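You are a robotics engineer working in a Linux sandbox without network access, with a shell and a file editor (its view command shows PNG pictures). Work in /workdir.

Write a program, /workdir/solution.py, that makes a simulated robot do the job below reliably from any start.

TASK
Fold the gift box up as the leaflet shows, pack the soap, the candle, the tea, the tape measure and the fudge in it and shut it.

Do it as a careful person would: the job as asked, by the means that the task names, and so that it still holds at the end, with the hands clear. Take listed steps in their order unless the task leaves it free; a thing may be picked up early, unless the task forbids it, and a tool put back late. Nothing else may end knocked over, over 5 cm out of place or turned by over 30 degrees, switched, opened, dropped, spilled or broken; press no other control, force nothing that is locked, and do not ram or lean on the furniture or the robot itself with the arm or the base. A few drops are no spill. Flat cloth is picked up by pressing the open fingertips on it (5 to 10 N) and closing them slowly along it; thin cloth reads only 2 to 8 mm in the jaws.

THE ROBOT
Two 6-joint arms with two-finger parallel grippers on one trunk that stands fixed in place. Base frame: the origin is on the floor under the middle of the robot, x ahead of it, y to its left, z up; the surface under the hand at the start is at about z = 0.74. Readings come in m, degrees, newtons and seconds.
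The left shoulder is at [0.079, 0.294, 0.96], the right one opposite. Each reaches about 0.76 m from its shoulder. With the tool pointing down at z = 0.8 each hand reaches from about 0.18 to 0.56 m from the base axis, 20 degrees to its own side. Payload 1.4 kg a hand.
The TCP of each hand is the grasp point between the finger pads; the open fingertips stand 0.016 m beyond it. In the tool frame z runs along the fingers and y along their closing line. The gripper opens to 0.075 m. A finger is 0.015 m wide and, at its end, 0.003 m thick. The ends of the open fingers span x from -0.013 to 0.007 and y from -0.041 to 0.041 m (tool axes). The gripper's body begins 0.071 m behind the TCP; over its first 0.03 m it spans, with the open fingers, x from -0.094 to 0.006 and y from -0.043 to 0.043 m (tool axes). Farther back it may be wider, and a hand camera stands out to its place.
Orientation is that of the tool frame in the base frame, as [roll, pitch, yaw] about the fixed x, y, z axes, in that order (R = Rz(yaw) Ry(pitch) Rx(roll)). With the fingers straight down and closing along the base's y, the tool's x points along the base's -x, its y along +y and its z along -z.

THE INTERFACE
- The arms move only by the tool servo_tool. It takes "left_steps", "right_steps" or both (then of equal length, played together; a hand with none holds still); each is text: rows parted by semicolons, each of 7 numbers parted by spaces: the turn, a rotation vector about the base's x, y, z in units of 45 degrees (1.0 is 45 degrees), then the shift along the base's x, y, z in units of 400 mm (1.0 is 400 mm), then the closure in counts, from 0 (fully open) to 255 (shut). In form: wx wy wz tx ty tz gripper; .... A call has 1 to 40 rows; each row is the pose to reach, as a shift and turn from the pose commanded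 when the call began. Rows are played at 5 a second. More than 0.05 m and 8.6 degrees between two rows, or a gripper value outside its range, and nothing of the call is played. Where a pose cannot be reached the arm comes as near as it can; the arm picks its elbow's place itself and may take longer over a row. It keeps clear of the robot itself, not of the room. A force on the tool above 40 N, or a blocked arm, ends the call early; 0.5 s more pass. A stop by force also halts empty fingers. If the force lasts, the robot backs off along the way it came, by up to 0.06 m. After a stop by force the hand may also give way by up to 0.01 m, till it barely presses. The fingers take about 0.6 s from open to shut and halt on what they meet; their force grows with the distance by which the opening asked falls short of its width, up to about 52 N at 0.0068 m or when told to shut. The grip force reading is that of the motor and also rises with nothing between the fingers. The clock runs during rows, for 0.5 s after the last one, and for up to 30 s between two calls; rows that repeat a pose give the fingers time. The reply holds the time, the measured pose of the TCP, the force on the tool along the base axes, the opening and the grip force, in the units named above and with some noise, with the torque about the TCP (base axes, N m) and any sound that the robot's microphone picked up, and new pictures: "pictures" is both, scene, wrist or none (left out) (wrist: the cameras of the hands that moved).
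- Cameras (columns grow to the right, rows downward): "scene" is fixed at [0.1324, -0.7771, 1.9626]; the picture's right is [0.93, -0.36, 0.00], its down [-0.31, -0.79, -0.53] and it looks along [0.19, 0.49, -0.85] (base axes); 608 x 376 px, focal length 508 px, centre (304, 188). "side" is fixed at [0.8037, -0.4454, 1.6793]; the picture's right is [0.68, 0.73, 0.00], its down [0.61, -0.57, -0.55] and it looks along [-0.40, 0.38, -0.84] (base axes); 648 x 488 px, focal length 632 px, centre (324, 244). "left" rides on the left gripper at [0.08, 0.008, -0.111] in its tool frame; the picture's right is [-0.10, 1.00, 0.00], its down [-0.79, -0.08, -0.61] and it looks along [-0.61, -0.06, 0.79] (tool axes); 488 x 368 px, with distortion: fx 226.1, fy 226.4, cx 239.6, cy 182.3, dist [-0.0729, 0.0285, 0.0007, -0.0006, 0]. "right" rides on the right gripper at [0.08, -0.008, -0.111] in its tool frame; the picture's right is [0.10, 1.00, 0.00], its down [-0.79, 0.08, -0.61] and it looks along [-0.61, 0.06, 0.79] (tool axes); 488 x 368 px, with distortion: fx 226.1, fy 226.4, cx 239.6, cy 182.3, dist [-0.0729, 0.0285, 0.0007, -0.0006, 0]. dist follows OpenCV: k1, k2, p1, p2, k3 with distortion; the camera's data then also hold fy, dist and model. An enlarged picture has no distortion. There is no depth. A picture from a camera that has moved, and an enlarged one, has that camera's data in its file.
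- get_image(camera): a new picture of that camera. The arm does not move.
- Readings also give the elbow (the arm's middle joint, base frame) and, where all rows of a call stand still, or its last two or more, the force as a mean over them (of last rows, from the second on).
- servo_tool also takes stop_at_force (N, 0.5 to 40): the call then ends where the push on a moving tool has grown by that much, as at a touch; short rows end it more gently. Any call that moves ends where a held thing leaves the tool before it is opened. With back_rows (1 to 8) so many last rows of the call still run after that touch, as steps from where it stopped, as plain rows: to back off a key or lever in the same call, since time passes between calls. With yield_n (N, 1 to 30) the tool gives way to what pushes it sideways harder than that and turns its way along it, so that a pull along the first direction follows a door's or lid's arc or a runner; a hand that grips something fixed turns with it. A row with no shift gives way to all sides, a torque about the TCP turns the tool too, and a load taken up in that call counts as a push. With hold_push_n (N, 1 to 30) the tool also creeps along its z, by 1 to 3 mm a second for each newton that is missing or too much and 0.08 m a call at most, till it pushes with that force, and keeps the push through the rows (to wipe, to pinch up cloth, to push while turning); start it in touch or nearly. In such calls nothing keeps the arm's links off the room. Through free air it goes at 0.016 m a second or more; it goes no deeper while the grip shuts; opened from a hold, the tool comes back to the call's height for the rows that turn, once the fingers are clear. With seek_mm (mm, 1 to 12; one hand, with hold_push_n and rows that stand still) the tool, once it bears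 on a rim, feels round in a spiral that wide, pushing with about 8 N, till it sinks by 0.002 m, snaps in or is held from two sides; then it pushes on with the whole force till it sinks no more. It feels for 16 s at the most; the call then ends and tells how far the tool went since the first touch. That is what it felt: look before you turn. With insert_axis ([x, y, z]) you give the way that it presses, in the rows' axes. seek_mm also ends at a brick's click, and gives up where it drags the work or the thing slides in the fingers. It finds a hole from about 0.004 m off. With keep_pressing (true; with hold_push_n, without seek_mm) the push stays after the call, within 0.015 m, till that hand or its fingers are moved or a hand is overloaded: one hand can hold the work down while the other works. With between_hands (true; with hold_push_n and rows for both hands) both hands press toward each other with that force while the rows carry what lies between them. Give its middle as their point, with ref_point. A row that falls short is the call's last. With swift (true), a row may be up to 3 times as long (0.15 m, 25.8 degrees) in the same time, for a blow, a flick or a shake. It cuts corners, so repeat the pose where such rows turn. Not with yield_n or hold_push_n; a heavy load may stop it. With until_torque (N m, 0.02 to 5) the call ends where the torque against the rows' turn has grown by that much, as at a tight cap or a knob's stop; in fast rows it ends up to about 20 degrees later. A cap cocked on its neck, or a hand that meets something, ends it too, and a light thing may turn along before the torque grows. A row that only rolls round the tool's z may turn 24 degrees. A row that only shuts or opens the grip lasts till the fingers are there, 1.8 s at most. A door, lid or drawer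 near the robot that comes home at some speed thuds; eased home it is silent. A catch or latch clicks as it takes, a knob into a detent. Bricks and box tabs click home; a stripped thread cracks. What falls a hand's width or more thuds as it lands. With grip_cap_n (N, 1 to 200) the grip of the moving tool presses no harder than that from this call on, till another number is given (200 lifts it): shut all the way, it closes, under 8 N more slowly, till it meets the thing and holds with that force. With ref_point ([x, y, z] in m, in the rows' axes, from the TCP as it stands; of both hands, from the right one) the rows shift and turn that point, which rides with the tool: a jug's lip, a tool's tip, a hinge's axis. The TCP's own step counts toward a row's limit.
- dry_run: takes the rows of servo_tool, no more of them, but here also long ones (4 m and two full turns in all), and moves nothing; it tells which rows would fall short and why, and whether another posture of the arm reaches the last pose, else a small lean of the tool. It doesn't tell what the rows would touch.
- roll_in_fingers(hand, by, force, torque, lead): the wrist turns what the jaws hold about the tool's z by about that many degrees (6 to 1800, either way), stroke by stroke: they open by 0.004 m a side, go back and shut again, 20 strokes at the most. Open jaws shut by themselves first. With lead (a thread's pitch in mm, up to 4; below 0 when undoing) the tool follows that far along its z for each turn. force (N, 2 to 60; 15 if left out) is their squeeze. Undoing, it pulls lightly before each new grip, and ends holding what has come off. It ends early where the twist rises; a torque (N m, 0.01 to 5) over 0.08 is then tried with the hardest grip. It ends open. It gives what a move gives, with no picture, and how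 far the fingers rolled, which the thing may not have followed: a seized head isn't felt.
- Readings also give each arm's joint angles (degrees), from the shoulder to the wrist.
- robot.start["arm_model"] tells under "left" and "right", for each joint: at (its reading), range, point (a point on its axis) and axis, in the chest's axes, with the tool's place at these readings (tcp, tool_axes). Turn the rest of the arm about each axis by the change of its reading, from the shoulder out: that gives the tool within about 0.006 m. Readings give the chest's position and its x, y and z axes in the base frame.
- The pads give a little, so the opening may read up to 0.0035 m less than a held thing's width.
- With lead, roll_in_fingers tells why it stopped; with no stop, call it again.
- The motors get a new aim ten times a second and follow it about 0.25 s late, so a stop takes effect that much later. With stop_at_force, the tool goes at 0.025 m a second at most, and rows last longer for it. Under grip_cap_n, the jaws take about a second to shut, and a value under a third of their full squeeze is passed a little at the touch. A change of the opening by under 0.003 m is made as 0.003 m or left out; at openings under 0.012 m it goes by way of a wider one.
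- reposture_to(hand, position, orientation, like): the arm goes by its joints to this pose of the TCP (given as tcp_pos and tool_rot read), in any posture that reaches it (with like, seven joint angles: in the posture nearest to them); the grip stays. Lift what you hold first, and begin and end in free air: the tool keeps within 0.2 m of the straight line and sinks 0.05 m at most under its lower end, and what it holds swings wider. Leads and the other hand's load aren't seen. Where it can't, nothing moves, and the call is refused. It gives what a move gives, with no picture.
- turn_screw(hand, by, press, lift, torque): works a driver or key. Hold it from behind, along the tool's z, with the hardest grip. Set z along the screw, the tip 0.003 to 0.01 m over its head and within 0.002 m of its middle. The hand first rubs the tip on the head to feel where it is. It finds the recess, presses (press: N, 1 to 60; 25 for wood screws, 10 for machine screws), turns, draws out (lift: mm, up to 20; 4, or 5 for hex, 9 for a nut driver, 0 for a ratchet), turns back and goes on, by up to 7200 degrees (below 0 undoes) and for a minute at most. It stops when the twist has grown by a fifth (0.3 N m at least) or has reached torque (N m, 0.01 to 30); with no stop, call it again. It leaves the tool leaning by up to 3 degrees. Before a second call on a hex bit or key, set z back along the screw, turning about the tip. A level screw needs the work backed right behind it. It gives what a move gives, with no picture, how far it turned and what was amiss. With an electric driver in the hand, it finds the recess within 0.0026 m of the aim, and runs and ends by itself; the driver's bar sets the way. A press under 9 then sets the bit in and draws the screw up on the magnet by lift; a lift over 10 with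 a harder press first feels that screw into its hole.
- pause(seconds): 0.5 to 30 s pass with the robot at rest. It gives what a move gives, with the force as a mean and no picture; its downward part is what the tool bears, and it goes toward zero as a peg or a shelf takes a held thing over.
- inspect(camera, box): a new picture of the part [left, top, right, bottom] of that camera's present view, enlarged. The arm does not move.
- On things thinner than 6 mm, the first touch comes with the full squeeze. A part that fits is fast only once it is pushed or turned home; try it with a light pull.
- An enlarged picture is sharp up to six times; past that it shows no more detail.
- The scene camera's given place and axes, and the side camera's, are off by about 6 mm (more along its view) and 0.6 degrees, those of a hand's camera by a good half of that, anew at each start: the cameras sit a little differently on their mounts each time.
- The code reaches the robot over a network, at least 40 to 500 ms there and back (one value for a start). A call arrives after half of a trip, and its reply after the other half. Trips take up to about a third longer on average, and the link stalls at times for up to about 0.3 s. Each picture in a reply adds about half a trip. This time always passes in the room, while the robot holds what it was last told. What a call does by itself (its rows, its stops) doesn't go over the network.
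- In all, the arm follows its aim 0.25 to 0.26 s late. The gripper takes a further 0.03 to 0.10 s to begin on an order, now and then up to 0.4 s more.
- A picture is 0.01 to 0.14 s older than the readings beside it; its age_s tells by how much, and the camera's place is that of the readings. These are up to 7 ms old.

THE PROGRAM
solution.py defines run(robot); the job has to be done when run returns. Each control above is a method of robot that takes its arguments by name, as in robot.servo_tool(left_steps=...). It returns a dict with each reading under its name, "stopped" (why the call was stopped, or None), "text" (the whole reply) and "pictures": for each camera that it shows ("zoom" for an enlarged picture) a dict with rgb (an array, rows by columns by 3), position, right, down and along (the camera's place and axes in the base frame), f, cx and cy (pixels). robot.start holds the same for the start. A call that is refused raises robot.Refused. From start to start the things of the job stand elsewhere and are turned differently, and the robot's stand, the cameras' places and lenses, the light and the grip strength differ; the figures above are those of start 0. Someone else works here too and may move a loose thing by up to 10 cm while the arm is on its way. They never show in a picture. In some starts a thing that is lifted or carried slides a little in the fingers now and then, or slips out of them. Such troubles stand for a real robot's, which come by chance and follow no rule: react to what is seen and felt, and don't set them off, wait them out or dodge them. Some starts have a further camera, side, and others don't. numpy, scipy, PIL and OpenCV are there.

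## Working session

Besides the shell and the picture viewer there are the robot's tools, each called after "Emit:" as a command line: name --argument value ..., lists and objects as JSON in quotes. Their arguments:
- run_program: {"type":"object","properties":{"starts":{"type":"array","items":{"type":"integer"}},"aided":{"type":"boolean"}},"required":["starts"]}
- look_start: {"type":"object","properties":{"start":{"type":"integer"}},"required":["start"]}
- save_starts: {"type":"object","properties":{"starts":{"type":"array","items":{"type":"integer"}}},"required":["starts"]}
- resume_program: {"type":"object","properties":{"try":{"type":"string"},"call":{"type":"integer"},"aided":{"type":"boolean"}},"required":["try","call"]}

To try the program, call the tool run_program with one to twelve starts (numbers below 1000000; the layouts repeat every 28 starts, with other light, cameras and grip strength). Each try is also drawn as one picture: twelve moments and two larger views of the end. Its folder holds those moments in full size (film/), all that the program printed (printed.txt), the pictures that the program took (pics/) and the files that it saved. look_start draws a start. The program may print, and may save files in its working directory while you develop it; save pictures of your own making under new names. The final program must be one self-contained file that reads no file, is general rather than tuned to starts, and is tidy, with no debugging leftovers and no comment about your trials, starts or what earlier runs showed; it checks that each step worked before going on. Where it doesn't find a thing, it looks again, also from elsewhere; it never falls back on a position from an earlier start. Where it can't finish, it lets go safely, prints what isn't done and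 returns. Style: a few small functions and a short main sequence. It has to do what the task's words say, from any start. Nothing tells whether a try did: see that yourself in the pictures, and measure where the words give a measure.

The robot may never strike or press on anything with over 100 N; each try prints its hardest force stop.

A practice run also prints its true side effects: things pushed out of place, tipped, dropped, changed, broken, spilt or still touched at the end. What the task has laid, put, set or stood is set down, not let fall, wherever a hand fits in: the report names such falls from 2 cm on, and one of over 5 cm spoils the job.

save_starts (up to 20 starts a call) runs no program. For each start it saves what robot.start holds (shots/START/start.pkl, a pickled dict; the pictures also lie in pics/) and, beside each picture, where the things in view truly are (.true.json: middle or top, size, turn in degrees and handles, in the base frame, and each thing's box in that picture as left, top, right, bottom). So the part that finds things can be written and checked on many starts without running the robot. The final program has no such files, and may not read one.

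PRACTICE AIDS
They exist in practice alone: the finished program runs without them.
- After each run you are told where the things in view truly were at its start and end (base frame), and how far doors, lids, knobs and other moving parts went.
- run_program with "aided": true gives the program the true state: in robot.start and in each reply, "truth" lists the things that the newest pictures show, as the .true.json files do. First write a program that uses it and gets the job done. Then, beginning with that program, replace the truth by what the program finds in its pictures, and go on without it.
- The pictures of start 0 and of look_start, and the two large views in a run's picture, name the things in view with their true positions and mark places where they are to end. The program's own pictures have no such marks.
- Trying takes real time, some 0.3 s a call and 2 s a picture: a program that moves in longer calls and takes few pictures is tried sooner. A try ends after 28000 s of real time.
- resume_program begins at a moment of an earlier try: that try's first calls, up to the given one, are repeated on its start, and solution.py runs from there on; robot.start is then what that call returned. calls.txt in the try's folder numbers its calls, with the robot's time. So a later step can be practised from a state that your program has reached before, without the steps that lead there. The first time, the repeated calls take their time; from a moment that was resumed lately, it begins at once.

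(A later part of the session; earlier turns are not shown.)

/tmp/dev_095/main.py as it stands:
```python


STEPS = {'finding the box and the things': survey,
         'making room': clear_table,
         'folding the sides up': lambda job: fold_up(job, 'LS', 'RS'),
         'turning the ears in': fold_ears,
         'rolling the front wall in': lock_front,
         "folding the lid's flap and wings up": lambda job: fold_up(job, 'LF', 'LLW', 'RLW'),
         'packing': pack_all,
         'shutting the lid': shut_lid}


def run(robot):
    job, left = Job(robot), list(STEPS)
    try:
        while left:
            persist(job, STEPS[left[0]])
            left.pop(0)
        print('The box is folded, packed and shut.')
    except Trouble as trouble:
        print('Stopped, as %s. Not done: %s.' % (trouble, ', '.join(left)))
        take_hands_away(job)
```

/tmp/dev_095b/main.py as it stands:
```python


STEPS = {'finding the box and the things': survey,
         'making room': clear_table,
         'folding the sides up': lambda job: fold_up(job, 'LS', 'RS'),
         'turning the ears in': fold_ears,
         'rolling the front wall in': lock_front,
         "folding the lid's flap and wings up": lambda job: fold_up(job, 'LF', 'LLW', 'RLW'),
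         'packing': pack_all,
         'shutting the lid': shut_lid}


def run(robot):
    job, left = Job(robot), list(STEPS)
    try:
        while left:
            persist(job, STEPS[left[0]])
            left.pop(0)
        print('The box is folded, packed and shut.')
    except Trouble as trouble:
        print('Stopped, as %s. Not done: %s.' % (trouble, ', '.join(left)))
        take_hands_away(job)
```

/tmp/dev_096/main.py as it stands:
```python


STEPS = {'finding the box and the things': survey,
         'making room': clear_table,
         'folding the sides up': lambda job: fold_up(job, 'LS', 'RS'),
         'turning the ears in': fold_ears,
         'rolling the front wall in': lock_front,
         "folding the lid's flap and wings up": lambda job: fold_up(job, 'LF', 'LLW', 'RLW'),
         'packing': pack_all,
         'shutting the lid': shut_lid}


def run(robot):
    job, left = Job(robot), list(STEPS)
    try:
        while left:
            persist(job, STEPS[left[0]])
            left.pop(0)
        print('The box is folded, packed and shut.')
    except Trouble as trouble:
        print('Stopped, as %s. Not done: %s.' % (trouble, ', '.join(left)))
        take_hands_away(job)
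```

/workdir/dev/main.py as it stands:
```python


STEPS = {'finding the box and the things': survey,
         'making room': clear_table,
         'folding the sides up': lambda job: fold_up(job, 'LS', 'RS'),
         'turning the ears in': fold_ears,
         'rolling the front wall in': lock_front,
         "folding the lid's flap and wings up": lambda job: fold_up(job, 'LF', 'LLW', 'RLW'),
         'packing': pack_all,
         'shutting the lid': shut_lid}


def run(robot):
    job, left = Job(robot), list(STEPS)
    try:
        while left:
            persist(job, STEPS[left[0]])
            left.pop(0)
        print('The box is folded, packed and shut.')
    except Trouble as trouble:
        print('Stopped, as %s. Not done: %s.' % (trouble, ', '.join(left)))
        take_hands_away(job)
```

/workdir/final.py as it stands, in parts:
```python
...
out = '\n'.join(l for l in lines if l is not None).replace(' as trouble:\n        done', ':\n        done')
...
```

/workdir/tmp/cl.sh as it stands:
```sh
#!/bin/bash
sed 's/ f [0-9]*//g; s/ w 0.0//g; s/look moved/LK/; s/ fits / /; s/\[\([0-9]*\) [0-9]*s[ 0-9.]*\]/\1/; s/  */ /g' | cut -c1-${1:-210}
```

```bash
cd /workdir && sed -n '/CHECKPOINT clear/,/CHECKPOINT sides/p;/CHECKPOINT front/,/CHECKPOINT wings/p' runs/096_start111/out.txt | tmp/cl.sh 150 | grep -v 'unsure\|^spot\|^lead\|^drag\|skid\|^trying' | sed 's/pressed \(.[A-Z]*\) inside/P \1/; s/ lean / L/; s/ err [-0-9,.]*//; s/stopped in row \([0-9]*\) (\(.\)[a-z]* hand)/row \1/; s/; the commanded.*//; s/ \[.*//' | awk '/ LK /{print l " ; LK " $3, $5, $6; l=""; next} {sub(/^ *[0-9]+ /,""); l=l " ; " $0}' | sed 's/| \([lr]\) [-0-9,]* /\1 /g; s/ F [-0-9]*,[-0-9]*,/ F/g' | cut -c1-200 | head -64
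```

```text
 ; CHECKPOINT clear 116 ; LK 21,6,-4  
 ; P LS 12 to 38 L29 r d -1,1,1 F26 w 74.9 ; closed r d 5,1,0 F25 w 59.2 ; top LS=32.9 r d -9,1,3 F22 w 44.2 ; LK 3,0,1 LS=9.7(-1.0) 
 ; P LS 18 to 47 L28 r d 0,1,0 F29 w 74.6 ;  NOTE 151 row 6: LIMIT at 40 N ; LK 5,0,0 LS=10.9(-1.2) 
 ; P LS 18 to 52 L30 r d -3,2,0 F27 w 74.6 ; closed r d 1,-1,4 F21 w 61.4 ; top LS=48.0 r d -3,1,4 F19 w 54.7 ; LK -1,-0,-0 LS=20.4(-1.0) 
 ; P LS 20 to 61 L30 r d -1,1,1 F25 w 74.6 ; closed r d 2,-0,3 F22 w 64.3 ; top LS=60.5 r d -4,1,4 F19 w 54.1 ; LK -0,-0,-0 LS=28.2(-0.8) 
 ; P LS 23 to 73 L30 r d 0,2,1 F28 w 73.9 ; closed LS=29.0 r d 3,-1,4 F20 w 62.7 ; top LS=66.4 r d -4,1,4 F18 w 53.8 ; LK 1,-0,0 LS=32.7(-0.7) 
 ; P LS 25 to 81 L30 r d -1,-1,2 F26 w 74.9 ; closed LS=33.5 r d 2,-1,4 F24 w 64.3 ; top LS=78.2 r d -4,-0,5 F20 w 50.2 ; LK -0,-1,0 LS=39.0(-0.5) 
 ; P LS 28 to 119 L30 r d 2,-2,2 F28 w 74.6 ; closed LS=48.0 r d 7,-3,4 F23 w 62.4 ; top LS=119.0 r d -1,-3,5 F18 w 23.7 ; LK 1,-1,0 LS=62.8(-1.6) 
 ; P LS 42 to 138 L30 r d -1,-0,3 F24 w 73.6 ; closed LS=66.1 r d 4,-1,5 F23 w 60.8 ; top LBE=-1.0 LFE=-1.0 LS=134.7 r d -3,3,6 F23 w 28.2 ; LK 1,1,0 LS=73.0(-1.4) 
 ; P LS 50 to 156 L30 r d -3,-3,3 F26 w 73.9 ; closed LS=74.4 r d 2,-3,5 F22 w 60.2 ; top LBE=-15.8 LFE=-15.9 LS=142.1 r d -12,-1,6 F19 w 23.4 ; LK 2,0,0 LS=79.6(-1.4) LBE=-1.6(-0.2)
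 ; P LS 55 to 162 L30 r d -3,-3,2 F26 w 73.6 ; closed LS=81.0 r d 3,-2,5 F22 w 60.8 ; top LBE=-18.0 LFE=-17.7 LS=144.4 r d -15,-0,7 F19 w 20.8 ; LK 7,1,1 LS=83.2(-1.6) LBE=-3.0(-0.1)
 ; P LS 57 to 162 L30 r d 2,-0,4 F24 w 74.6 ; closed LS=85.7 r d 7,-0,6 F22 w 61.1 ; top LBE=-29.4 LFE=-29.0 LS=148.8 r d -11,2,9 F20 w 21.1 ; LK 8,-2,0 LS=86.6(-1.7) LBE=-10.0(+0.6)
 ; P RS 12 to 38 L29 RLW=0.8 r d -1,2,4 F26 w 74.9 ; closed r d -9,3,3 F28 w 58.2 ; top RS=1.9 r d 4,-0,4 F12 w 45.8 ; LK -3,-1,-0 RS=1.9(-0.6) 
 ; P RS 12 to 40 L30 r d 1,2,5 F26 w 74.2 ; closed r d -5,4,4 F26 w 58.2 ; top RS=3.0 r d 8,0,4 F12 w 45.4 ; LK -0,-0,0 RS=3.0(-0.7) 
 ; P RS 12 to 41 L30 r d -3,2,3 F27 w 74.6 ; closed RS=3.9 r d -7,2,4 F26 w 59.5 ; top r d 7,-2,4 F14 w 45.1 ; LK -2,-1,-0 RS=4.1(-0.7) 
 ; P RS 12 to 38 L28 r d -3,2,4 F26 w 74.6 ; closed RS=4.8 r d -9,3,3 F26 w 62.4 ; top RS=7.1 r d 3,-2,3 F11 w 43.8 ; LK -5,-0,-1 RS=7.1(-0.1) 
 ; P RS 18 to 46 L28 r d -1,3,6 F28 w 74.2 ; closed RS=9.3 r d 0,2,6 F18 w 65.6 ; top RS=7.6 r d 4,1,6 F17 w 59.8 ; LK 1,-1,0 RS=7.6(-0.6) 
 ; P RS 12 to 38 L28 r d -2,2,7 F26 w 74.2 ; closed RS=9.3 r d -1,2,7 F27 w 49.3 ; LK -1,1,0 RS=9.7(-0.9) 
 ; P RS 18 to 47 L28 r d -1,1,6 F27 w 74.9 ; closed LS=85.8 r d 1,1,7 F19 w 64.6 ; top RS=14.0 r d 4,0,6 F16 w 58.2 ; LK 0,-1,0 RS=14.0(-0.2) 
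 ; P RS 19 to 56 L30 r d 1,2,7 F27 w 74.9 ; closed r d 1,2,7 F18 w 63.4 ; top RS=48.0 r d 5,1,6 F15 w 55.0 ; LK -1,-0,0 RS=20.4(-0.5) 
 ; P RS 20 to 62 L29 r d -1,4,6 F27 w 74.6 ; closed RS=21.2 r d 0,3,7 F20 w 66.2 ; top RS=57.5 r d 5,3,6 F16 w 57.3 ; LK 0,-0,0 RS=26.6(-0.8) 
 ; P RS 22 to 71 L30 r d -2,3,6 F28 w 74.6 ; closed r d -0,4,6 F19 w 66.9 ; top RS=66.9 r d 6,3,5 F16 w 54.1 ; LK 0,-0,0 RS=32.4(-1.0) 
 ; P RS 24 to 80 L30 r d -2,4,6 F25 w 74.9 ; closed RS=37.1 r d -1,3,7 F17 w 62.1 ; top RS=74.3 r d 7,1,7 F14 w 51.2 ; LK -0,-0,0 RS=37.6(-0.4) RBE=0.2(-3.0)
 ; P RS 27 to 118 L30 r d 3,2,7 F27 w 74.6 ; closed RS=40.1 r d 1,1,6 F20 w 60.5 ; top FW=0.8 RS=107.7 r d 14,-0,6 F11 w 22.4 ; LK -7,-1,-0 RS=55.8(+2.1) 
 ; P RS 40 to 131 L38 r d -2,0,7 F27 w 73.9 ; closed RS=61.4 r d -3,1,6 F20 w 62.4 ; top RS=133.7 r d 4,-1,7 F20 w 26.2 ; LK 1,0,0 RS=69.7(+0.8) 
 ; P RS 49 to 151 L38 r d 2,0,6 F27 w 74.2 ; closed r d 1,-1,6 F19 w 62.1 ; top RBE=-10.5 RFE=-10.5 RS=139.7 r d 12,-2,8 F17 w 23.4 ; LK -1,-1,-0 RS=77.5(+0.5) RFE=-1.2(+0.7)
 ; P RS 55 to 162 L33 r d -2,2,6 F25 w 74.2 ; closed RS=80.0 r d -2,2,6 F20 w 62.7 ; top RBE=-14.8 RFE=-14.6 RS=143.1 r d 16,-1,12 F16 w 19.5 ; LK -13,1,-2 RS=82.3(+0.7) RFE=-0.4(+0.1)
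 ; P RS 57 to 163 L29 r d 3,-1,6 F26 w 74.2 ; closed r d 2,-1,6 F21 w 59.8 ; top RBE=-16.8 RFE=-16.5 RS=143.8 r d 20,-4,12 F17 w 20.2 ;  NOTE 470 row 10: LIMIT at 40 N ; LK -7,-2,-1 RS=84.3(+0.6) RFE=
 ; P RS 57 to 162 L31 r d 3,0,6 F25 w 74.9 ; closed RS=85.1 r d 2,-0,6 F18 w 57.3 ; top RBE=-18.7 RFE=-18.4 RS=144.6 r d 20,-4,11 F17 w 21.8 ; LK -4,-1,-0 RS=85.2(+0.3) RFE=-3.5(+0.6)
 ; CHECKPOINT sides 488 ; CHECKPOINT front 604 ; P LF 15 to 46 L30 l d 0,-1,2 F25 w 74.9 ; closed l d -1,-8,2 F26 w 57.9 ; top LF=11.9 l d 2,5,0 F24 w 36.8 ; LK 1,-3,-0 LF=11.9(-0.1) LBE=90.6(+4.6)
 ; P LF 27 to 75 L38 l d 1,1,2 F26 w 74.9 ; closed LF=13.4 l d 3,1,3 F18 w 64.3 ; top LF=65.9 l d 4,6,4 F24 w 49.0 ; LK 0,-1,0 LF=31.3(+0.2) RBE=90.4(+4.4)
 ; P LF 32 to 123 L38 l d -4,-2,2 F25 w 74.2 ; closed LF=44.8 l d -4,-4,3 F18 w 61.1 ; top LF=127.3 l d -3,2,3 F24 w 25.0 ; LK -0,1,0 LF=67.3(-1.8) RBE=90.4(+4.2)
 ; P LLW 16 to 45 L30 l d 0,1,1 F26 w 73.6 ; closed LLW=2.6 l d 2,1,2 F25 w 43.2 ; LK 2,2,-1 LLW=1.5(-1.9) LBE=90.5(+5.3)
 ; P LLW 16 to 45 L30 l d -2,-1,2 F25 w 74.9 ; closed LLW=2.6 l d 7,-1,4 F24 w 43.8 ; LK 4,5,-1 LLW=1.5(-1.9) LBE=90.5(+5.2)
 ; led IW=100.1 r d 1,-2,-1 F-0 w 1.9 ; LK 2,-1,-0 IW=89.5(+0.5) RBE=90.4(+3.7)
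 ; P LLW 16 to 45 L30 l d 1,-3,-3 F28 w 74.2 ; closed l d 4,-2,-2 F28 w 57.0 ; top LLW=15.9 l d -13,-1,2 F21 w 39.0 ; LK -5,-1,0 LLW=15.9(+3.0) LBE=90.4(+3.4)
 ; P LLW 29 to 71 L30 l d 1,-0,2 F24 w 74.2 ; closed LLW=17.5 l d 3,1,4 F23 w 67.5 ; top LLW=67.3 l d -5,-0,4 F23 w 51.5 ; LK -0,0,-0 LLW=32.5(-1.5) LBE=90.4(+3.4)
 ; P LLW 32 to 119 L30 l d 1,2,1 F26 w 74.2 ; closed LLW=40.8 l d 2,3,3 F23 w 60.8 ; top LLW=111.0 l d -8,4,5 F24 w 27.2 ; LK 1,1,-0 LLW=58.2(-4.1) LBE=90.4(+4.1)
 ; P LLW 42 to 156 L30 l d -2,-2,1 F25 w 73.6 ; closed LLW=59.2 l d 1,-1,3 F23 w 61.1 ; top LLW=152.8 l d -7,-0,5 F25 w 18.6 ; LK -0,-0,-0 LLW=82.0(-2.8) LBE=90.4(+3.7)
 ; P LLW 48 to 167 L23 l d -4,0,2 F25 w 73.6 ; closed LLW=83.0 l d -1,-0,2 F25 w 50.6 ; top LLW=165.0 l d -6,-1,5 F21 w 16.3 ; LK -0,0,-0 LLW=91.7(-2.5) LBE=90.4(+3.8)
 ; P RLW 15 to 46 L30 l d -1,-3,2 F26 w 74.9 ; closed l d -6,-4,2 F26 w 55.4 ; top RLW=3.7 l d 4,-0,3 F13 w 38.4 ; LK 2,-1,-0 RLW=3.7(-1.8) RBE=90.2(+7.0)!
 ; P RLW 15 to 44 L29 l d 1,1,3 F27 w 74.9 ; closed RLW=6.0 l d -4,1,2 F26 w 54.4 ; top RLW=8.6 l d 10,3,3 F13 w 37.8 ; LK 2,0,0 RLW=8.6(-2.1) RBE=90.2(+7.5)!
 ; P RLW 16 to 45 L30 l d -2,-2,2 F26 w 74.9 ; closed l d -6,-2,1 F26 w 57.6 ; top BW=-0.6 RLW=12.6 l d 8,2,3 F12 w 36.5 ; LK -1,-0,1 RLW=12.6(-1.3) RBE=90.2(+6.4)!
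 ; P RLW 27 to 74 L37 l d 1,-1,2 F28 w 74.9 ; closed l d 1,-0,3 F18 w 65.0 ; top RLW=18.6 l d 10,2,6 F15 w 51.2 ; LK -1,-0,1 RLW=18.6(-1.7) RBE=90.1(+6.9)!
 ; P RLW 28 to 83 L38 l d -3,0,2 F26 w 74.9 ; closed RLW=20.4 l d 0,0,4 F18 w 66.2 ; top RLW=22.5 l d 6,3,6 F11 w 48.0 ; LK -7,-2,2 RLW=22.5(-2.0) LF=66.6(+3.4)
 ; P RLW 29 to 90 L38 l d -0,-2,5 F26 w 74.2 ; closed l d 1,-1,6 F19 w 66.6 ; top RLW=69.9 l d 8,1,6 F14 w 43.8 ; LK -8,1,1 RLW=35.3(-2.0) RBE=90.1(+7.4)!
 ; P RLW 33 to 131 L38 l d 0,-2,5 F26 w 74.9 ; closed RLW=42.1 l d -0,-2,6 F18 w 61.4 ; top RLW=123.5 l d 8,0,7 F18 w 22.4 ; LK -6,2,0 RLW=66.9(-0.8) RBE=90.1(+6.8)!
 ; P RLW 48 to 168 L22 l d 3,1,5 F26 w 73.3 ; closed l d 2,0,5 F21 w 61.4 ; top LF=65.2 RLW=164.2 l d 12,2,7 F19 w 16.0 ; LK -0,1,0 RLW=88.2(-2.0) RBE=90.1(+6.8)!
 ; P RLW 48 to 167 L23 LF=64.4 l d 2,-1,5 F25 w 74.9 ; closed RLW=89.8 l d 1,-1,5 F19 w 47.0 ; top RLW=165.9 l d 9,-1,7 F18 w 15.0 ; LK -3,1,0 RLW=93.5(-1.9) RBE=90.1(+7.6)!
```

View /workdir/runs/096_start120/film.png

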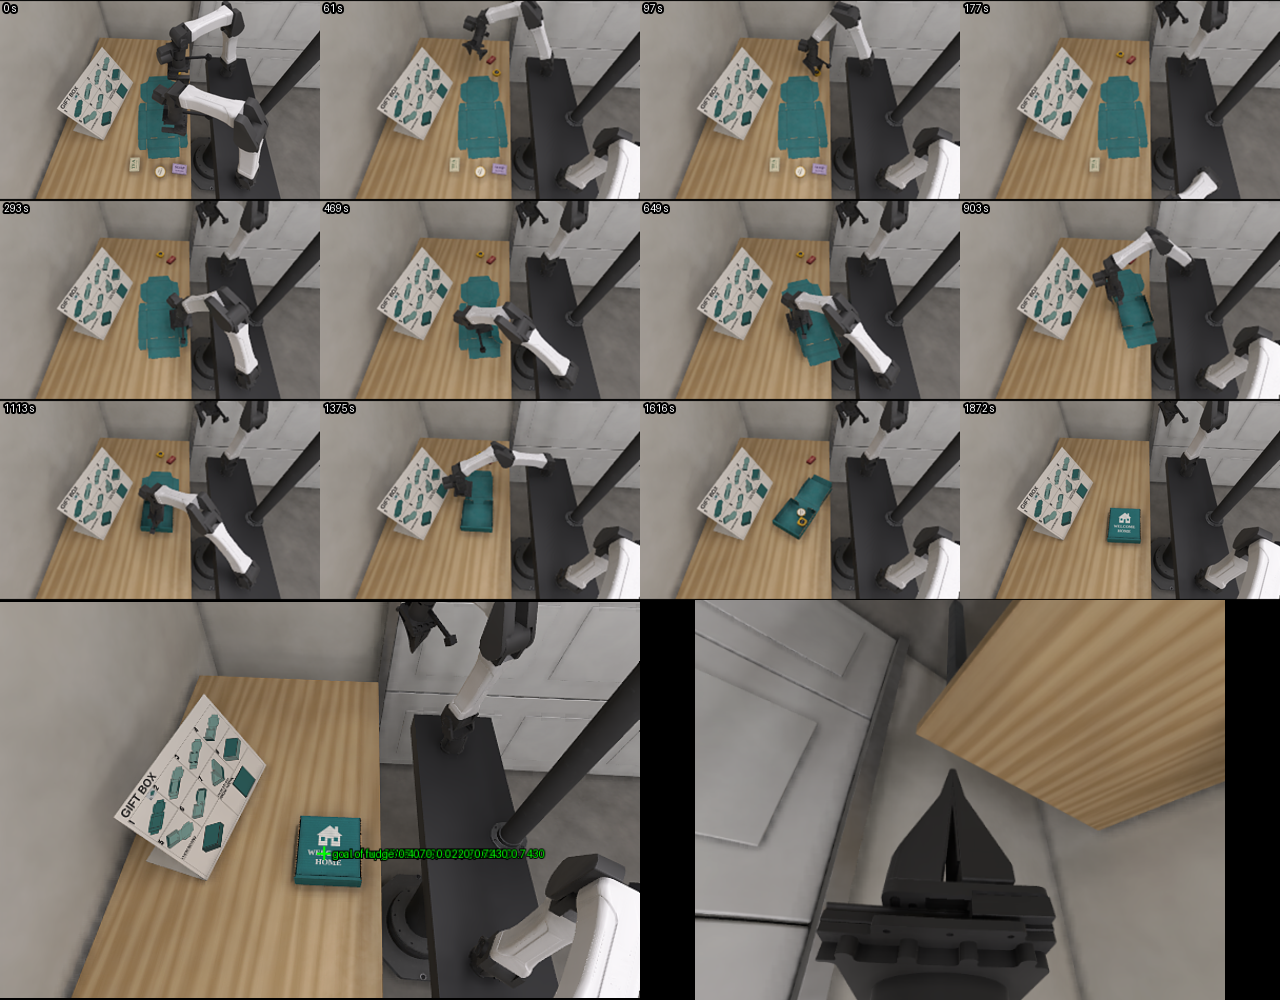

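```bash
cd /workdir && python3 - <<'EOF'
import re,glob,collections,numpy as np
R=collections.defaultdict(list)
for f in sorted(glob.glob('/workdir/runs/09[56]_*/out.txt')):
    for m in re.finditer(r'placed (.*?) (-?\d+),(-?\d+) (-?\d+) slot \((\S+), (\S+), (\S+), \S+\) (\w+)',open(f).read()):
        if m[8]=='True': R[m[1]].append((int(m[2])-1000*float(m[5]),int(m[3])-1000*float(m[6]),(int(m[4])-float(m[7])+45)%90-45))
for k,v in R.items(): v=np.array(v); print(k,len(v),v.mean(0).round(1),v.std(0).round(1),v.min(0),v.max(0))
EOF
sed -n '/CHECKPOINT wings/,/CHECKPOINT pack/p' runs/096_start110/out.txt | grep 'placed\|moved.*z 7\|down' | tmp/cl.sh 120; sed -n '/CHECKPOINT pack/,$p' runs/096_start110/out.txt | tail -8 | tmp/cl.sh 120; cat final.py
```

```text
tape measure 22 [0.4 1.1 0.2] [3.3 2.7 2.1] [-6. -3. -4.] [6. 6. 5.]
candle 22 [-0.2 -1.3 -5.5] [ 3.1  3.8 17.8] [ -6. -11. -45.] [ 5.  9. 15.]
fudge 22 [-2.2  0.1  0. ] [3.  3.3 0.9] [-7. -6. -2.] [4. 7. 2.]
tea 22 [1.5 0.3 0.5] [2.6 1.6 0.9] [-4. -3. -1.] [7. 4. 3.]
soap 22 [-0.1 -1.   0.4] [2.1 2.3 0.8] [-4. -5. -1.] [5. 3. 2.]
575 tape measure moved 2,-1,1 err 0,-3,2 z 749
583 down | r 51,4,9 d 1,1,0 F -0,-0,4 w 47.7
586 tape measure moved 2,-1,2 err -0,0,2 z 752
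placed tape measure 52,4 91 slot (0.048, 0.003, 0, 0) True
591 candle moved -0,0,0 err 0,3,5 z 750
599 down | l 8,50,14 d 1,-1,1 F 2,-1,3 w 52.2
602 candle moved 2,-0,0 err 1,-0,5 z 753
placed candle 5,50 -90 slot (0.007, 0.051, 90, 0) True
607 fudge moved -2,1,0 err 3,-1,0 z 750
615 down | r 39,-48,10 d 1,3,0 F 1,-0,5 w 35.9
618 fudge moved 1,3,-0 err -0,0,1 z 753
placed fudge 38,-49 -0 slot (0.036, -0.051, 0, -7) True
623 tea moved 1,0,0 err -3,4,-1 z 750
631 down | l -44,-45,17 d -0,-1,1 F 1,-0,3 w 47.0
634 tea moved 2,-0,0 err -3,0,-0 z 753
placed tea -44,-45 -180 slot (-0.04, -0.045, 0, -7) True
638 soap moved 0,-0,-0 err -1,3,-1 z 750
646 down | l -47,22,25 d 1,-1,10 F 1,-1,4 w 44.4
649 soap moved -2,1,1 err -0,-1,-0 z 753
placed soap -49,22 -89 slot (-0.049, 0.02, 90, 7) True
 unsure 119 25 0,0,0,0,1,-2,0,2,0,-0,0,1,0,0,0
766 LK -0,0,-0 119/25 UNSURE err 1,0,0.0
 lid 15430,18002,17476,14931,16894,11112,4936,1720,1710
 unsure 111 43 0,-1,0,0,1,-0,0,-2,0,0,0,0,0,0,0
 unsure 108 31 0,-1,0,0,0,-0,0,-2,0,0,0,0,0,0,0
772 LK -0,-0,0 120/12 err 1,0,0.2
pressed home True BW 89 LID 90
CHECKPOINT shut 772
"""Build the tidy solution.py from dev/."""
import ast
DEBUG = {'note', 'log', 'checkpoint', 'keep_view', 'fixed_view'}
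parts = [p for p in open('parts.txt').read().split() if p not in ('dev/dbg.py', 'tmp/e.py')] + ['dev/main.py']
src = ''.join(open(p).read() for p in parts)
lines = src.split('\n')
nodes = [n for n in ast.walk(ast.parse(src)) if isinstance(n, ast.Expr) and isinstance(n.value, ast.Call) and getattr(n.value.func, 'id', '') in DEBUG]
for n in sorted(nodes, key=lambda n: (-n.lineno, -n.col_offset)):
    assert n.lineno == n.end_lineno
    l = lines[n.lineno - 1]; a, b = l[:n.col_offset], l[n.end_col_offset:]
    l = a[:-2] + b if a.endswith('; ') else a + b[2:] if b.startswith('; ') else a + b
    lines[n.lineno - 1] = l if l.strip() else None
out = '\n'.join(l for l in lines if l is not None).replace(' as trouble:\n        done', ':\n        done')
ast.parse(out)
open('solution.py', 'w').write(out)
print(len(out.split('\n')), 'lines')
```

View /workdir/runs/096_start110/film/10_1542s.png

```text
The path /workdir/runs/096_start110/film/10_1542s.png does not exist. Please provide a valid path.
```

```bash
cd /workdir && cat final.py && cat parts.txt && wc -l dev/*.py && cp solution.py /tmp/solution_before_final.py && python3 final.py && wc solution.py
```

```text
"""Build the tidy solution.py from dev/."""
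import ast
DEBUG = {'note', 'log', 'checkpoint', 'keep_view', 'fixed_view'}
parts = [p for p in open('parts.txt').read().split() if p not in ('dev/dbg.py', 'tmp/e.py')] + ['dev/main.py']
src = ''.join(open(p).read() for p in parts)
lines = src.split('\n')
nodes = [n for n in ast.walk(ast.parse(src)) if isinstance(n, ast.Expr) and isinstance(n.value, ast.Call) and getattr(n.value.func, 'id', '') in DEBUG]
for n in sorted(nodes, key=lambda n: (-n.lineno, -n.col_offset)):
    assert n.lineno == n.end_lineno
    l = lines[n.lineno - 1]; a, b = l[:n.col_offset], l[n.end_col_offset:]
    l = a[:-2] + b if a.endswith('; ') else a + b[2:] if b.startswith('; ') else a + b
    lines[n.lineno - 1] = l if l.strip() else None
out = '\n'.join(l for l in lines if l is not None).replace(' as trouble:\n        done', ':\n        done')
ast.parse(out)
open('solution.py', 'w').write(out)
print(len(out.split('\n')), 'lines')
dev/kin.py dev/rig.py dev/box.py dev/things.py dev/view.py dev/sight.py dev/find.py dev/plan.py dev/look.py dev/slide.py dev/fold.py dev/tray.py dev/pack.py dev/lid.py dev/job.py dev/dbg.py tmp/e.py
    19 dev/aid.py
    52 dev/box.py
   138 dev/dbg.py
    34 dev/fake.py
   103 dev/find.py
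   150 dev/fold.py
    37 dev/job.py
   150 dev/kin.py
   197 dev/lid.py
   149 dev/look.py
    22 dev/main.py
    77 dev/model0.py
   202 dev/pack.py
   270 dev/plan.py
   206 dev/rig.py
    54 dev/rig0.py
   239 dev/sight.py
   126 dev/slide.py
    29 dev/things.py
   224 dev/tray.py
    63 dev/view.py
  2541 total
2190 lines
  2189  14399 107435 solution.py
```

```bash
cd /workdir && sed -n 1,480p solution.py
```

```text
import contextlib
import copy
import functools
import itertools
import re

import cv2
import numpy as np
from scipy.ndimage import generate_binary_structure, map_coordinates, minimum_filter
from scipy.spatial.transform import Rotation

# ---------------------------------------------------------------- poses (all of these take arrays of them)


def rot(axis, angle):
    c, s = np.cos(angle), np.sin(angle)
    k, i, j = {'x': (0, 1, 2), 'y': (1, 2, 0), 'z': (2, 0, 1)}[axis]
    R = np.zeros(np.shape(angle) + (3, 3))
    R[..., k, k], R[..., i, i], R[..., j, j], R[..., j, i], R[..., i, j] = 1, c, c, s, -s
    return R


def pose(p=(0, 0, 0), R=np.eye(3)):
    T = np.zeros(np.broadcast_shapes(np.shape(p)[:-1], np.shape(R)[:-2]) + (4, 4))
    T[..., :3, :3], T[..., :3, 3], T[..., 3, 3] = R, p, 1
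    return T


def vec(*parts):
    return np.stack(np.broadcast_arrays(*parts), -1).astype(float)


def shift(x=0., y=0., z=0.):
    return pose(vec(x, y, z))


def spin(axis, degrees):
    return pose(R=rot(axis, np.radians(degrees)))


def planar(x, y, degrees):
    return shift(x, y) @ spin('z', degrees)


def heading(T):
    return np.degrees(np.arctan2(T[..., 1, 0], T[..., 0, 0]))


def wrap(degrees, period=360):
    return (degrees + period / 2) % period - period / 2


def inv(T):
    R = np.swapaxes(T[..., :3, :3], -1, -2)
    return pose(-(R @ T[..., :3, 3:])[..., 0], R)


def apply(T, P):
    P = np.asarray(P, float)
    if P.ndim == 1:
        return T[..., :3, :3] @ P + T[..., :3, 3]
    return P @ np.swapaxes(T[..., :3, :3], -1, -2) + T[..., None, :3, 3]


def norm(v):
    return np.linalg.norm(v, axis=-1)


def rotvec(R):
    return Rotation.from_matrix(R).as_rotvec()


def twist(x):
    return pose(x[..., :3], Rotation.from_rotvec(x[..., 3:]).as_matrix())


def between(A, B, t):
    turn = Rotation.from_rotvec(t * rotvec(B[:3, :3] @ A[:3, :3].T)).as_matrix()
    return pose(A[:3, 3] + t * (B[:3, 3] - A[:3, 3]), turn @ A[:3, :3])


def apart(A, B):
    return np.array([norm(A[:3, 3] - B[:3, 3]), norm(rotvec(B[:3, :3] @ A[:3, :3].T))])


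# ---------------------------------------------------------------- the arms' geometry

SIDE = {'left': 1, 'right': -1}
OTHER = {'left': 'right', 'right': 'left'}
SHOULDER = {hand: np.array([.06, .3 * side, .96]) for hand, side in SIDE.items()}
LINKS = [('z', None), ('y', (.02, 0, 0)), ('y', (0, 0, .264)), ('y', (.245, 0, .06)), ('x', (0, 0, -.074)), ('z', (0, 0, 0))]
LIMITS = np.radians([[-148, -88, -88, -178, -88, -118], [148, 118, 85, -2, 88, 118]])
DOWN = spin('y', 180)
FLANGE = shift(-.044, 0, -.1663) @ DOWN
TIP = shift(.001, 0, .015)
MASSES = [(1, (0, 0, .13), 1.47), (2, (.12, 0, .054), .98), (3, (0, 0, -.054), .47), (4, (0, 0, -.01), .4), (5, (0, 0, -.07), .6)]


def joints(hand, reading):
    q, s = reading[hand + '_joint angles'], SIDE[hand]
    return np.radians([-s * q[0], q[1], q[3] - 90, q[4] - 90, s * (q[5] - 90), s * q[6]])


def frames(hand, q):
    T, out = np.eye(4), []
    for i, (axis, offset) in enumerate(LINKS):
        T = T @ pose(offset or SHOULDER[hand], rot(axis, q[..., i]))
        out.append(T)
    return out


def fk(hand, q):
    return frames(hand, q)[-1] @ FLANGE


def jacobian(hand, q):
    """How the fingertips shift and turn with each joint."""
    F = frames(hand, q)
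    tip = (F[-1] @ FLANGE @ TIP)[..., :3, 3]
    axes = [T[..., :3, 'xyz'.index(link[0])] for T, link in zip(F, LINKS)]
    return np.stack([np.concatenate([np.cross(a, tip - T[..., :3, 3]), a], -1) for a, T in zip(axes, F)], -1)


def ik(hand, T):
    """Joint angles for tool poses; where the arm is too short, it is stretched out."""
    W = T @ inv(FLANGE)
    x, y, z = np.moveaxis(W[..., :3, 3] - SHOULDER[hand], -1, 0)
    swing = np.arctan2(y, x)
    M = rot('z', -swing) @ W[..., :3, :3]
    pitch = np.arctan2(M[..., 0, 2], M[..., 2, 2])
    r, h = np.hypot(x, y) - .02 + .074 * np.sin(pitch), z + .074 * np.cos(pitch)
    upper, lower, d = .264, np.hypot(.245, .06), np.hypot(r, h)
    lift = np.pi / 2 - np.arctan2(h, r) - np.arccos(np.clip((upper ** 2 + d ** 2 - lower ** 2) / (2 * upper * d), -1, 1))
    fore = np.arctan2(.06, .245) - np.arctan2(h - upper * np.cos(lift), r - upper * np.sin(lift))
    return vec(swing, lift, fore - lift, pitch - fore, -np.arcsin(np.clip(M[..., 1, 2], -1, 1)), np.arctan2(M[..., 1, 0], M[..., 1, 1]))


def leeway(q):
    """How far (degrees) joint angles lie inside the arm's range, a straight elbow being its end."""
    return np.degrees(np.minimum(np.minimum(q - LIMITS[0], LIMITS[1] - q).min(-1), (q[..., 2] + 1.2) / 2))


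def gravity_torque(hand, q):
    F, tau = frames(hand, q), np.zeros(6)
    for i, centre, mass in MASSES:
        p = apply(F[i], centre)
        for j in range(1, i + 1):
            a, d = F[j][:3, 'xyz'.index(LINKS[j][0])], p - F[j][:3, 3]
            tau[j] += 9.81 * mass * (a[1] * d[0] - a[0] * d[1])
    return tau


# ---------------------------------------------------------------- moving the soft arms

STIFFNESS = np.array([80., 80, 80, 10, 10, 10])
PLAY = np.radians([.15, .06, 0, .05, .11, .15])
SAG = np.radians([0, .06, .05, .7, 1., 0])
DROOP = np.radians([0, .1, .25, 0, 0, 0])
FREE = np.zeros(6)
WIDE = .075


class Trouble(Exception):
    """A step did not go as it should."""


class Slipped(Trouble):
    """What lay between the jaws has left them."""


def down(force):
    return np.array([0, 0, -force, 0, 0, 0.])


def wrench(T, *forces):
    """Forces, as pairs of point and force, summed up about the fingertips."""
    return sum(np.r_[f, np.cross(p - T[:3, 3], f)] for p, f in forces)


def giving(hand, q, push):
    """How far the joints give under a push, and what part that is of the most that the robot lets them trail."""
    J = jacobian(hand, q)
    give = push @ J / STIFFNESS
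    lag = (J @ give[..., None])[..., 0]
    return give, np.maximum(norm(lag[..., :3]) / .108, norm(lag[..., 3:]) / .31)


class Arm:
    """One arm. Poses are those of the fingertips, in a frame whose z = 0 is the table top."""

    def __init__(self, hand, reading):
        self.hand, self.width, self.adrift = hand, WIDE, False
        self.stand, self.offset = shift(z=-.74), np.zeros(6)
        self.q = joints(hand, reading)
        self.restart(fk(hand, self.q))

    def restart(self, sent):
        self.aim, self.sent = self.q.copy(), sent
        self.way = self.lead = self.push = self.trim = FREE
        self.goal = self.tip()

    def place(self, q):
        return self.stand @ fk(self.hand, q + self.offset) @ TIP

    def solve(self, T):
        return ik(self.hand, inv(self.stand) @ T @ inv(TIP)) - self.offset

    def correct(self, stand, offset):
        q, self.stand, self.offset = self.solve(self.goal), stand, offset
        self.goal = self.place(q)

    def bent(self):
        return self.q - PLAY * self.way + SAG * (gravity_torque(self.hand, self.q) - self.push @ jacobian(self.hand, self.q))

    def pressing(self, T, push):
        """Pushes that build up to the one given: the fingertips first sink straight in, so that they do not skid."""
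        J = jacobian(self.hand, self.solve(T))
        sinking = np.linalg.solve(J / STIFFNESS @ J.T + 1e-7 * np.eye(6), down(.007))
        return [sinking / 2, sinking, *np.linspace(sinking, push, 5), push]

    def tip(self):
        return self.place(self.bent())

    def command(self, T, push):
        """The pose to ask for, so that the joints, which trail and give, get to T and push so hard there."""
        q = self.solve(T)
        weight = gravity_torque(self.hand, q)
        q = q - SAG * weight + self.trim
        moves = abs(q - self.aim) > .001
        friction = np.radians([.26, .15 + .13 * abs(weight[1]), .95, .75, .62, .48])
        self.way = np.where(moves, np.sign(q - self.aim), self.way)
        self.lead = self.lead + np.clip(self.way - self.lead, *(np.array([-1, 1]) * (.7 if push.any() else 2)))
        self.aim, self.goal, self.push = np.where(moves, q, self.aim), T, push
        give, strain = giving(self.hand, self.aim, push)
        return fk(self.hand, np.clip(self.aim + self.lead * (friction + PLAY) - DROOP + give / max(1, strain), *LIMITS))

    def row(self, T, width):
        step = np.r_[rotvec(T[:3, :3] @ self.sent[:3, :3].T) / (np.pi / 4), (T - self.sent)[:3, 3] / .4]
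        return ' '.join('%.5f' % v for v in step) + ' %d' % round(255 * np.clip(1 - width / WIDE, 0, 1))


class Rig:
    def __init__(self, robot):
        self.robot, self.now, self.clicks, self.stops = robot, robot.start, 0, 0
        self.arms = {hand: Arm(hand, self.now) for hand in SIDE}

    def listen(self, reply):
        self.clicks += ''.join(re.findall('heard:.*', reply['text'])).count('click')
        return reply

    def take(self, reading):
        self.now = self.listen(reading)
        for hand, arm in self.arms.items():
            arm.q = joints(hand, reading)

    def wait(self, seconds):
        self.take(self.robot.pause(seconds=seconds))

    def opening(self, hand):
        return self.now[hand + '_grip_width']

    def force(self, hand):
        return np.array(self.now[hand + '_wrist_force'])

    def play(self, hand, path, **options):
        self.play_together({hand: path}, **options)

    def play_together(self, paths, **options):
        """One row for each (pose, opening, push) of the paths; rows that are too long are split."""
        arms = [self.arms[hand] for hand in paths]
        rows, last = [], [arm.sent for arm in arms]
        for steps in zip(*paths.values()):
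            asked = [arm.command(T, push) for arm, (T, _, push) in zip(arms, steps)]
            n = 1 + int(np.max([apart(A, B) / (.048, .145) for A, B in zip(last, asked)]))
            rows += [[(between(A, B, (k + 1) / n), step[1]) for A, B, step in zip(last, asked, steps)] for k in range(n)]
            last = asked
        for k in range(0, len(rows), 40):
            self.send(dict(zip(arms, zip(*rows[k:k + 40]))), options if k + 40 >= len(rows) else {})

    def send(self, rows, options):
        steps = {arm.hand + '_steps': '; '.join(arm.row(*row) for row in rows[arm]) for arm in rows}
        try:
            self.take(self.robot.servo_tool(**steps, **options))
        except self.robot.Refused as refusal:
            for arm in rows:
                arm.restart(arm.sent)
            raise Trouble(str(refusal))
        short = re.search(r'as far as the arm can: row (\d+)', self.now['text'])
        for arm, own in rows.items():
            arm.sent, arm.width = own[int(short[1]) - 1 if short else -1]
        self.mind_stop()
        if self.now['stopped'] or short and int(short[1]) < len(own):
            for arm in rows:
                arm.restart(arm.sent)
            raise (Slipped if 'left the tool' in self.now['text'] else Trouble)(self.now['stopped'] or 'a move fell short')

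    def mind_stop(self):
        """After a stop the robot counts its rows from where the arms were then, which the readings tell only roughly."""
        self.stops += 'passed its limit' in self.now['text']
        if 'now the measured one' in self.now['text']:
            for arm in self.arms.values():
                arm.restart(fk(arm.hand, arm.q))
                arm.adrift = True

    def anchor(self, hand):
        """In free air, give an arm that is adrift a known pose to count from."""
        arm = self.arms[hand]
        if arm.adrift:
            with contextlib.suppress(self.robot.Refused):
                self.take(self.robot.reposture_to(hand=hand, position=arm.sent[:3, 3].tolist(), like=list(self.now[hand + '_joint angles']),
                                                  orientation=Rotation.from_matrix(arm.sent[:3, :3]).as_euler('xyz', degrees=True).tolist()))
                arm.adrift = False
                self.mind_stop()

    def line(self, hand, *stops, step=.03, width=None, push=FREE, hold=0):
        """The path that leads straight from one pose to the next."""
        arm, path = self.arms[hand], []
        for A, B in zip((arm.goal,) + stops, stops):
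            n = 1 + int((apart(A, B) / (step, min(.12, step * 12))).max())
            path += [(between(A, B, (k + 1) / n), arm.width if width is None else width, push) for k in range(n)]
        return path + path[-1:] * hold

    def move(self, hand, *stops, **how):
        self.play(hand, self.line(hand, *stops, **how))

    def settle(self, hand, within=.0012):
        """In free air, take out what the joints still lack of the goal."""
        arm = self.arms[hand]
        for _ in range(2):
            if (apart(arm.tip(), arm.goal) < (within, 10 * within)).all():
                break
            lack = arm.solve(arm.goal) - arm.bent()
            arm.trim = arm.trim + np.where(abs(lack) > .0015, np.clip(lack, -.02, .02), 0)
            self.play(hand, [(arm.goal, arm.width, FREE)] * 2)

    def press(self, hand, T, push):
        """Set the fingertips down from just above a pose, and push there."""
        arm = self.arms[hand]
        self.play(hand, self.line(hand, T, step=.004) + [(T, arm.width, p) for p in arm.pressing(T, push)])

    def plant(self, hand, T, push):
        """Press on a spot. If the fingertips come down beside it, lift them and allow for that."""
        arm = self.arms[hand]
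        self.press(hand, T, push)
        for _ in range(2):
            miss = (T - arm.tip())[:2, 3]
            if norm(miss) > .0045:
                self.play(hand, [(T, arm.width, p) for p in arm.pressing(T, push)[::-2]] + [(shift(z=.009) @ T, arm.width, FREE)])
                arm.trim = arm.trim + arm.solve(shift(*.8 * miss) @ T) - arm.solve(T)
                self.grip(hand, arm.width, 2)
                self.press(hand, T, push)

    def grip(self, hand, width, rows=3, **options):
        arm = self.arms[hand]
        self.play(hand, [(arm.goal, width, arm.push)] * rows, **options)


# ---------------------------------------------------------------- the box


def mirrored(points):
    return [(-x, y) for x, y in points[::-1]]


def both(*points):
    return list(points) + mirrored(points)


# The flat blank in mm, x to the box's right and y toward the lid: parent, hinge, outward heading, outline.
PANELS = {
    'base': (None, (0, 0), 90, both((86.5, -91.7), (86.5, 91.6))),
    'FW': ('base', (0, -91.7), -90, both((88, -140.5), (88, -91.7))),
    'WT': ('FW', (0, -140.5), -90, both((85, -147.4), (87, -140.5))),
    'IW': ('WT', (0, -147.4), -90, both((32, -196), (33, -199), (64, -199), (65, -196), (81, -196), (84.5, -147.4))),
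    'BW': ('base', (0, 91.6), 90, both((88, 91.6), (88, 140.7))),
    'LID': ('BW', (0, 140.7), 90, both((82, 140.7), (82, 313.6))),
    'LF': ('LID', (0, 313.6), 90, both((78, 313.6), (66, 354))),
    'RS': ('base', (86.5, 0), 0, [(86.5, -90), (135.6, -90), (135.6, 90), (86.5, 90)]),
    'RFE': ('RS', (112, -88), -90, [(90, -150), (124, -150), (134, -130), (134, -88), (90, -88)]),
    'RBE': ('RS', (112, 88), 90, [(90, 88), (134, 88), (134, 125), (124, 146), (90, 146)]),
    'RLW': ('LID', (82, 242), 0, [(82, 147), (96, 152), (110, 168), (122, 192), (122, 292), (82, 308)]),
}
PANELS.update({'L' + name[1:]: (parent.replace('RS', 'LS'), (-x, y), 180 - way, mirrored(shape))
               for name, (parent, (x, y), way, shape) in PANELS.items() if name[0] == 'R'})
CARD = .003
HINGES = {name: planar(x / 1000, y / 1000, way - 90) @ shift(z=CARD / 2) for name, (_, (x, y), way, _) in PANELS.items()}
SHAPES = {name: apply(inv(HINGES[name]), vec(*np.transpose(p[3]) / 1000, CARD / 2)) for name, p in PANELS.items()}
WIDTH = dict({name: shape[:, 1].max() for name, shape in SHAPES.items()}, IW=.0486)
BALANCE = (0, .062, 0)
CREASE = .29


def folded(angles):
    """Each panel's frame in the box's: on its crease, x along that, y out along the panel, z to its inside."""
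    out = {'base': HINGES['base']}
    for name, (parent, *_) in list(PANELS.items())[1:]:
        out[name] = out[parent] @ inv(HINGES[parent]) @ HINGES[name] @ spin('x', angles[name])
    return out


def along_edges(shape, step):
    return np.vstack([np.linspace(a, b, 1 + int(norm(b - a) / step), endpoint=False) for a, b in zip(shape, np.roll(shape, -1, 0))])


def rim(angles, step=.02, without=()):
    """Points along the edges of all panels."""
    return np.vstack([apply(T, along_edges(SHAPES[name], step)) for name, T in folded(angles).items() if name not in without])


# ---------------------------------------------------------------- the things to pack

HEIGHT = .02


class Thing:
    """Size, corner radii, turn of symmetry, the top's colour against the wood's, grip force, and the place in the box with the hand's lean there."""

    def __init__(self, length, width, corners, alike, colour, squeeze, slot, border=0., bright=0.):
        self.length, self.width, self.corners, self.alike = length, width, np.broadcast_to(corners, 4), alike
        self.colour, self.squeeze, self.slot, self.border, self.bright = colour, squeeze, slot, border, bright
        self.radius = norm(self.outline()).max()

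    def outline(self, grown=0., z=0.):
        """Evenly spaced points round the thing, so far outside it."""
        arcs = [shift(x * (self.length / 2 - r), y * (self.width / 2 - r)) @ spin('z', 90 * k + np.arange(0, 91, 30)) @ shift(r)
                for k, ((x, y), r) in enumerate(zip(((1, 1), (-1, 1), (-1, -1), (1, -1)), self.corners))]
        P = np.concatenate(arcs + arcs[:1])[:17, :2, 3]
        run = np.r_[0, np.cumsum(norm(np.diff(P, axis=0)))]
        return vec(*(np.interp(np.linspace(0, run[-1], 32, endpoint=False), run, c) * (1 + 2 * grown / size) for c, size in zip(P.T, (self.length, self.width))), z)


THINGS = {'tape measure': Thing(.05, .048, (.02, .01, .004, .012), 90, (.04, -.85, .1, .5), 14, (.048, .003, 0, 0)),
          'candle': Thing(.054, .054, .027, 15, (-.15, .26, .09, .075), 14, (.007, .051, 90, 0), border=.004, bright=.95),
          'fudge': Thing(.072, .036, .001, 180, (.7, .22, .45, .25), 6, (.036, -.051, 0, -7)),
          'tea': Thing(.066, .048, .001, 180, (-.15, .14, .085, .07), 10, (-.04, -.045, 0, -7), bright=.85),
          'soap': Thing(.07, .045, .001, 180, (-.04, .55, .13, .18), 12, (-.049, .02, 90, 7), bright=.6)}


# ---------------------------------------------------------------- pictures


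def white_balance(rgb):
    """Gains that make the table's wood come out grey."""
    smooth = cv2.blur(rgb.astype(np.float32), (7, 7)) + 1
    ratio = (smooth / smooth[..., 1:2]).reshape(-1, 3)
    wood = (ratio[:, 2] < .82 * np.percentile(ratio[:, 2], 85)) & (smooth[..., 1].ravel() > 50)
    return 1 / np.median(ratio[wood], 0)


def ramp(value, low, high):
    return np.clip((value - low) / (high - low), 0, 1)


def camera_pose(picture):
    return pose(picture['position'], Rotation.from_matrix(np.transpose([picture[k] for k in ('right', 'down', 'along')])).as_matrix())


class View:
    """A picture with its colours sorted: how teal, how wood-coloured and how bright each pixel is."""

    def __init__(self, camera, picture, gains, q=None):
        self.camera, self.q, self.given, self.size = camera, q, camera_pose(picture), np.array(picture['rgb'].shape[1::-1])
        self.lens = np.array([[picture['f'], 0, picture['cx']], [0, picture.get('fy', picture['f']), picture['cy']], [0, 0, 1]])
        self.dist = np.array(picture.get('dist', np.zeros(5)), float)
        self.rgb = cv2.GaussianBlur(picture['rgb'].astype(np.float32) * gains, (0, 0), .7) + 2
        r, g, b = cv2.split(self.rgb)
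        self.redness, self.blueness, self.green = np.log(r / g), np.log(b / g), g
        self.maps = cv2.merge([g - r, 1.38 * g - b, g])
        self.teal = ramp((g - r) / (g + 10), .25, .4)
        self.warm = ramp((1.38 * g - b) / (g + 60), .08, .16)

    def like(self, redness, blueness, red_spread, blue_spread):
        return ramp(np.hypot((self.redness - redness) / red_spread, (self.blueness - blueness) / blue_spread), 1.2, .8).astype(np.float32)

    def showing(self, thing):
        """How much each pixel has the colour of a thing's top."""
        wood = self.green[self.like(0, 0, .1, .13) > .5]
        bright = ramp(self.green / np.median(wood), thing.bright - .25, thing.bright) if len(wood) else 1
        return cv2.GaussianBlur(cv2.morphologyEx(self.like(*thing.colour) * bright, cv2.MORPH_CLOSE, np.ones((3, 3))), (0, 0), .8)
```

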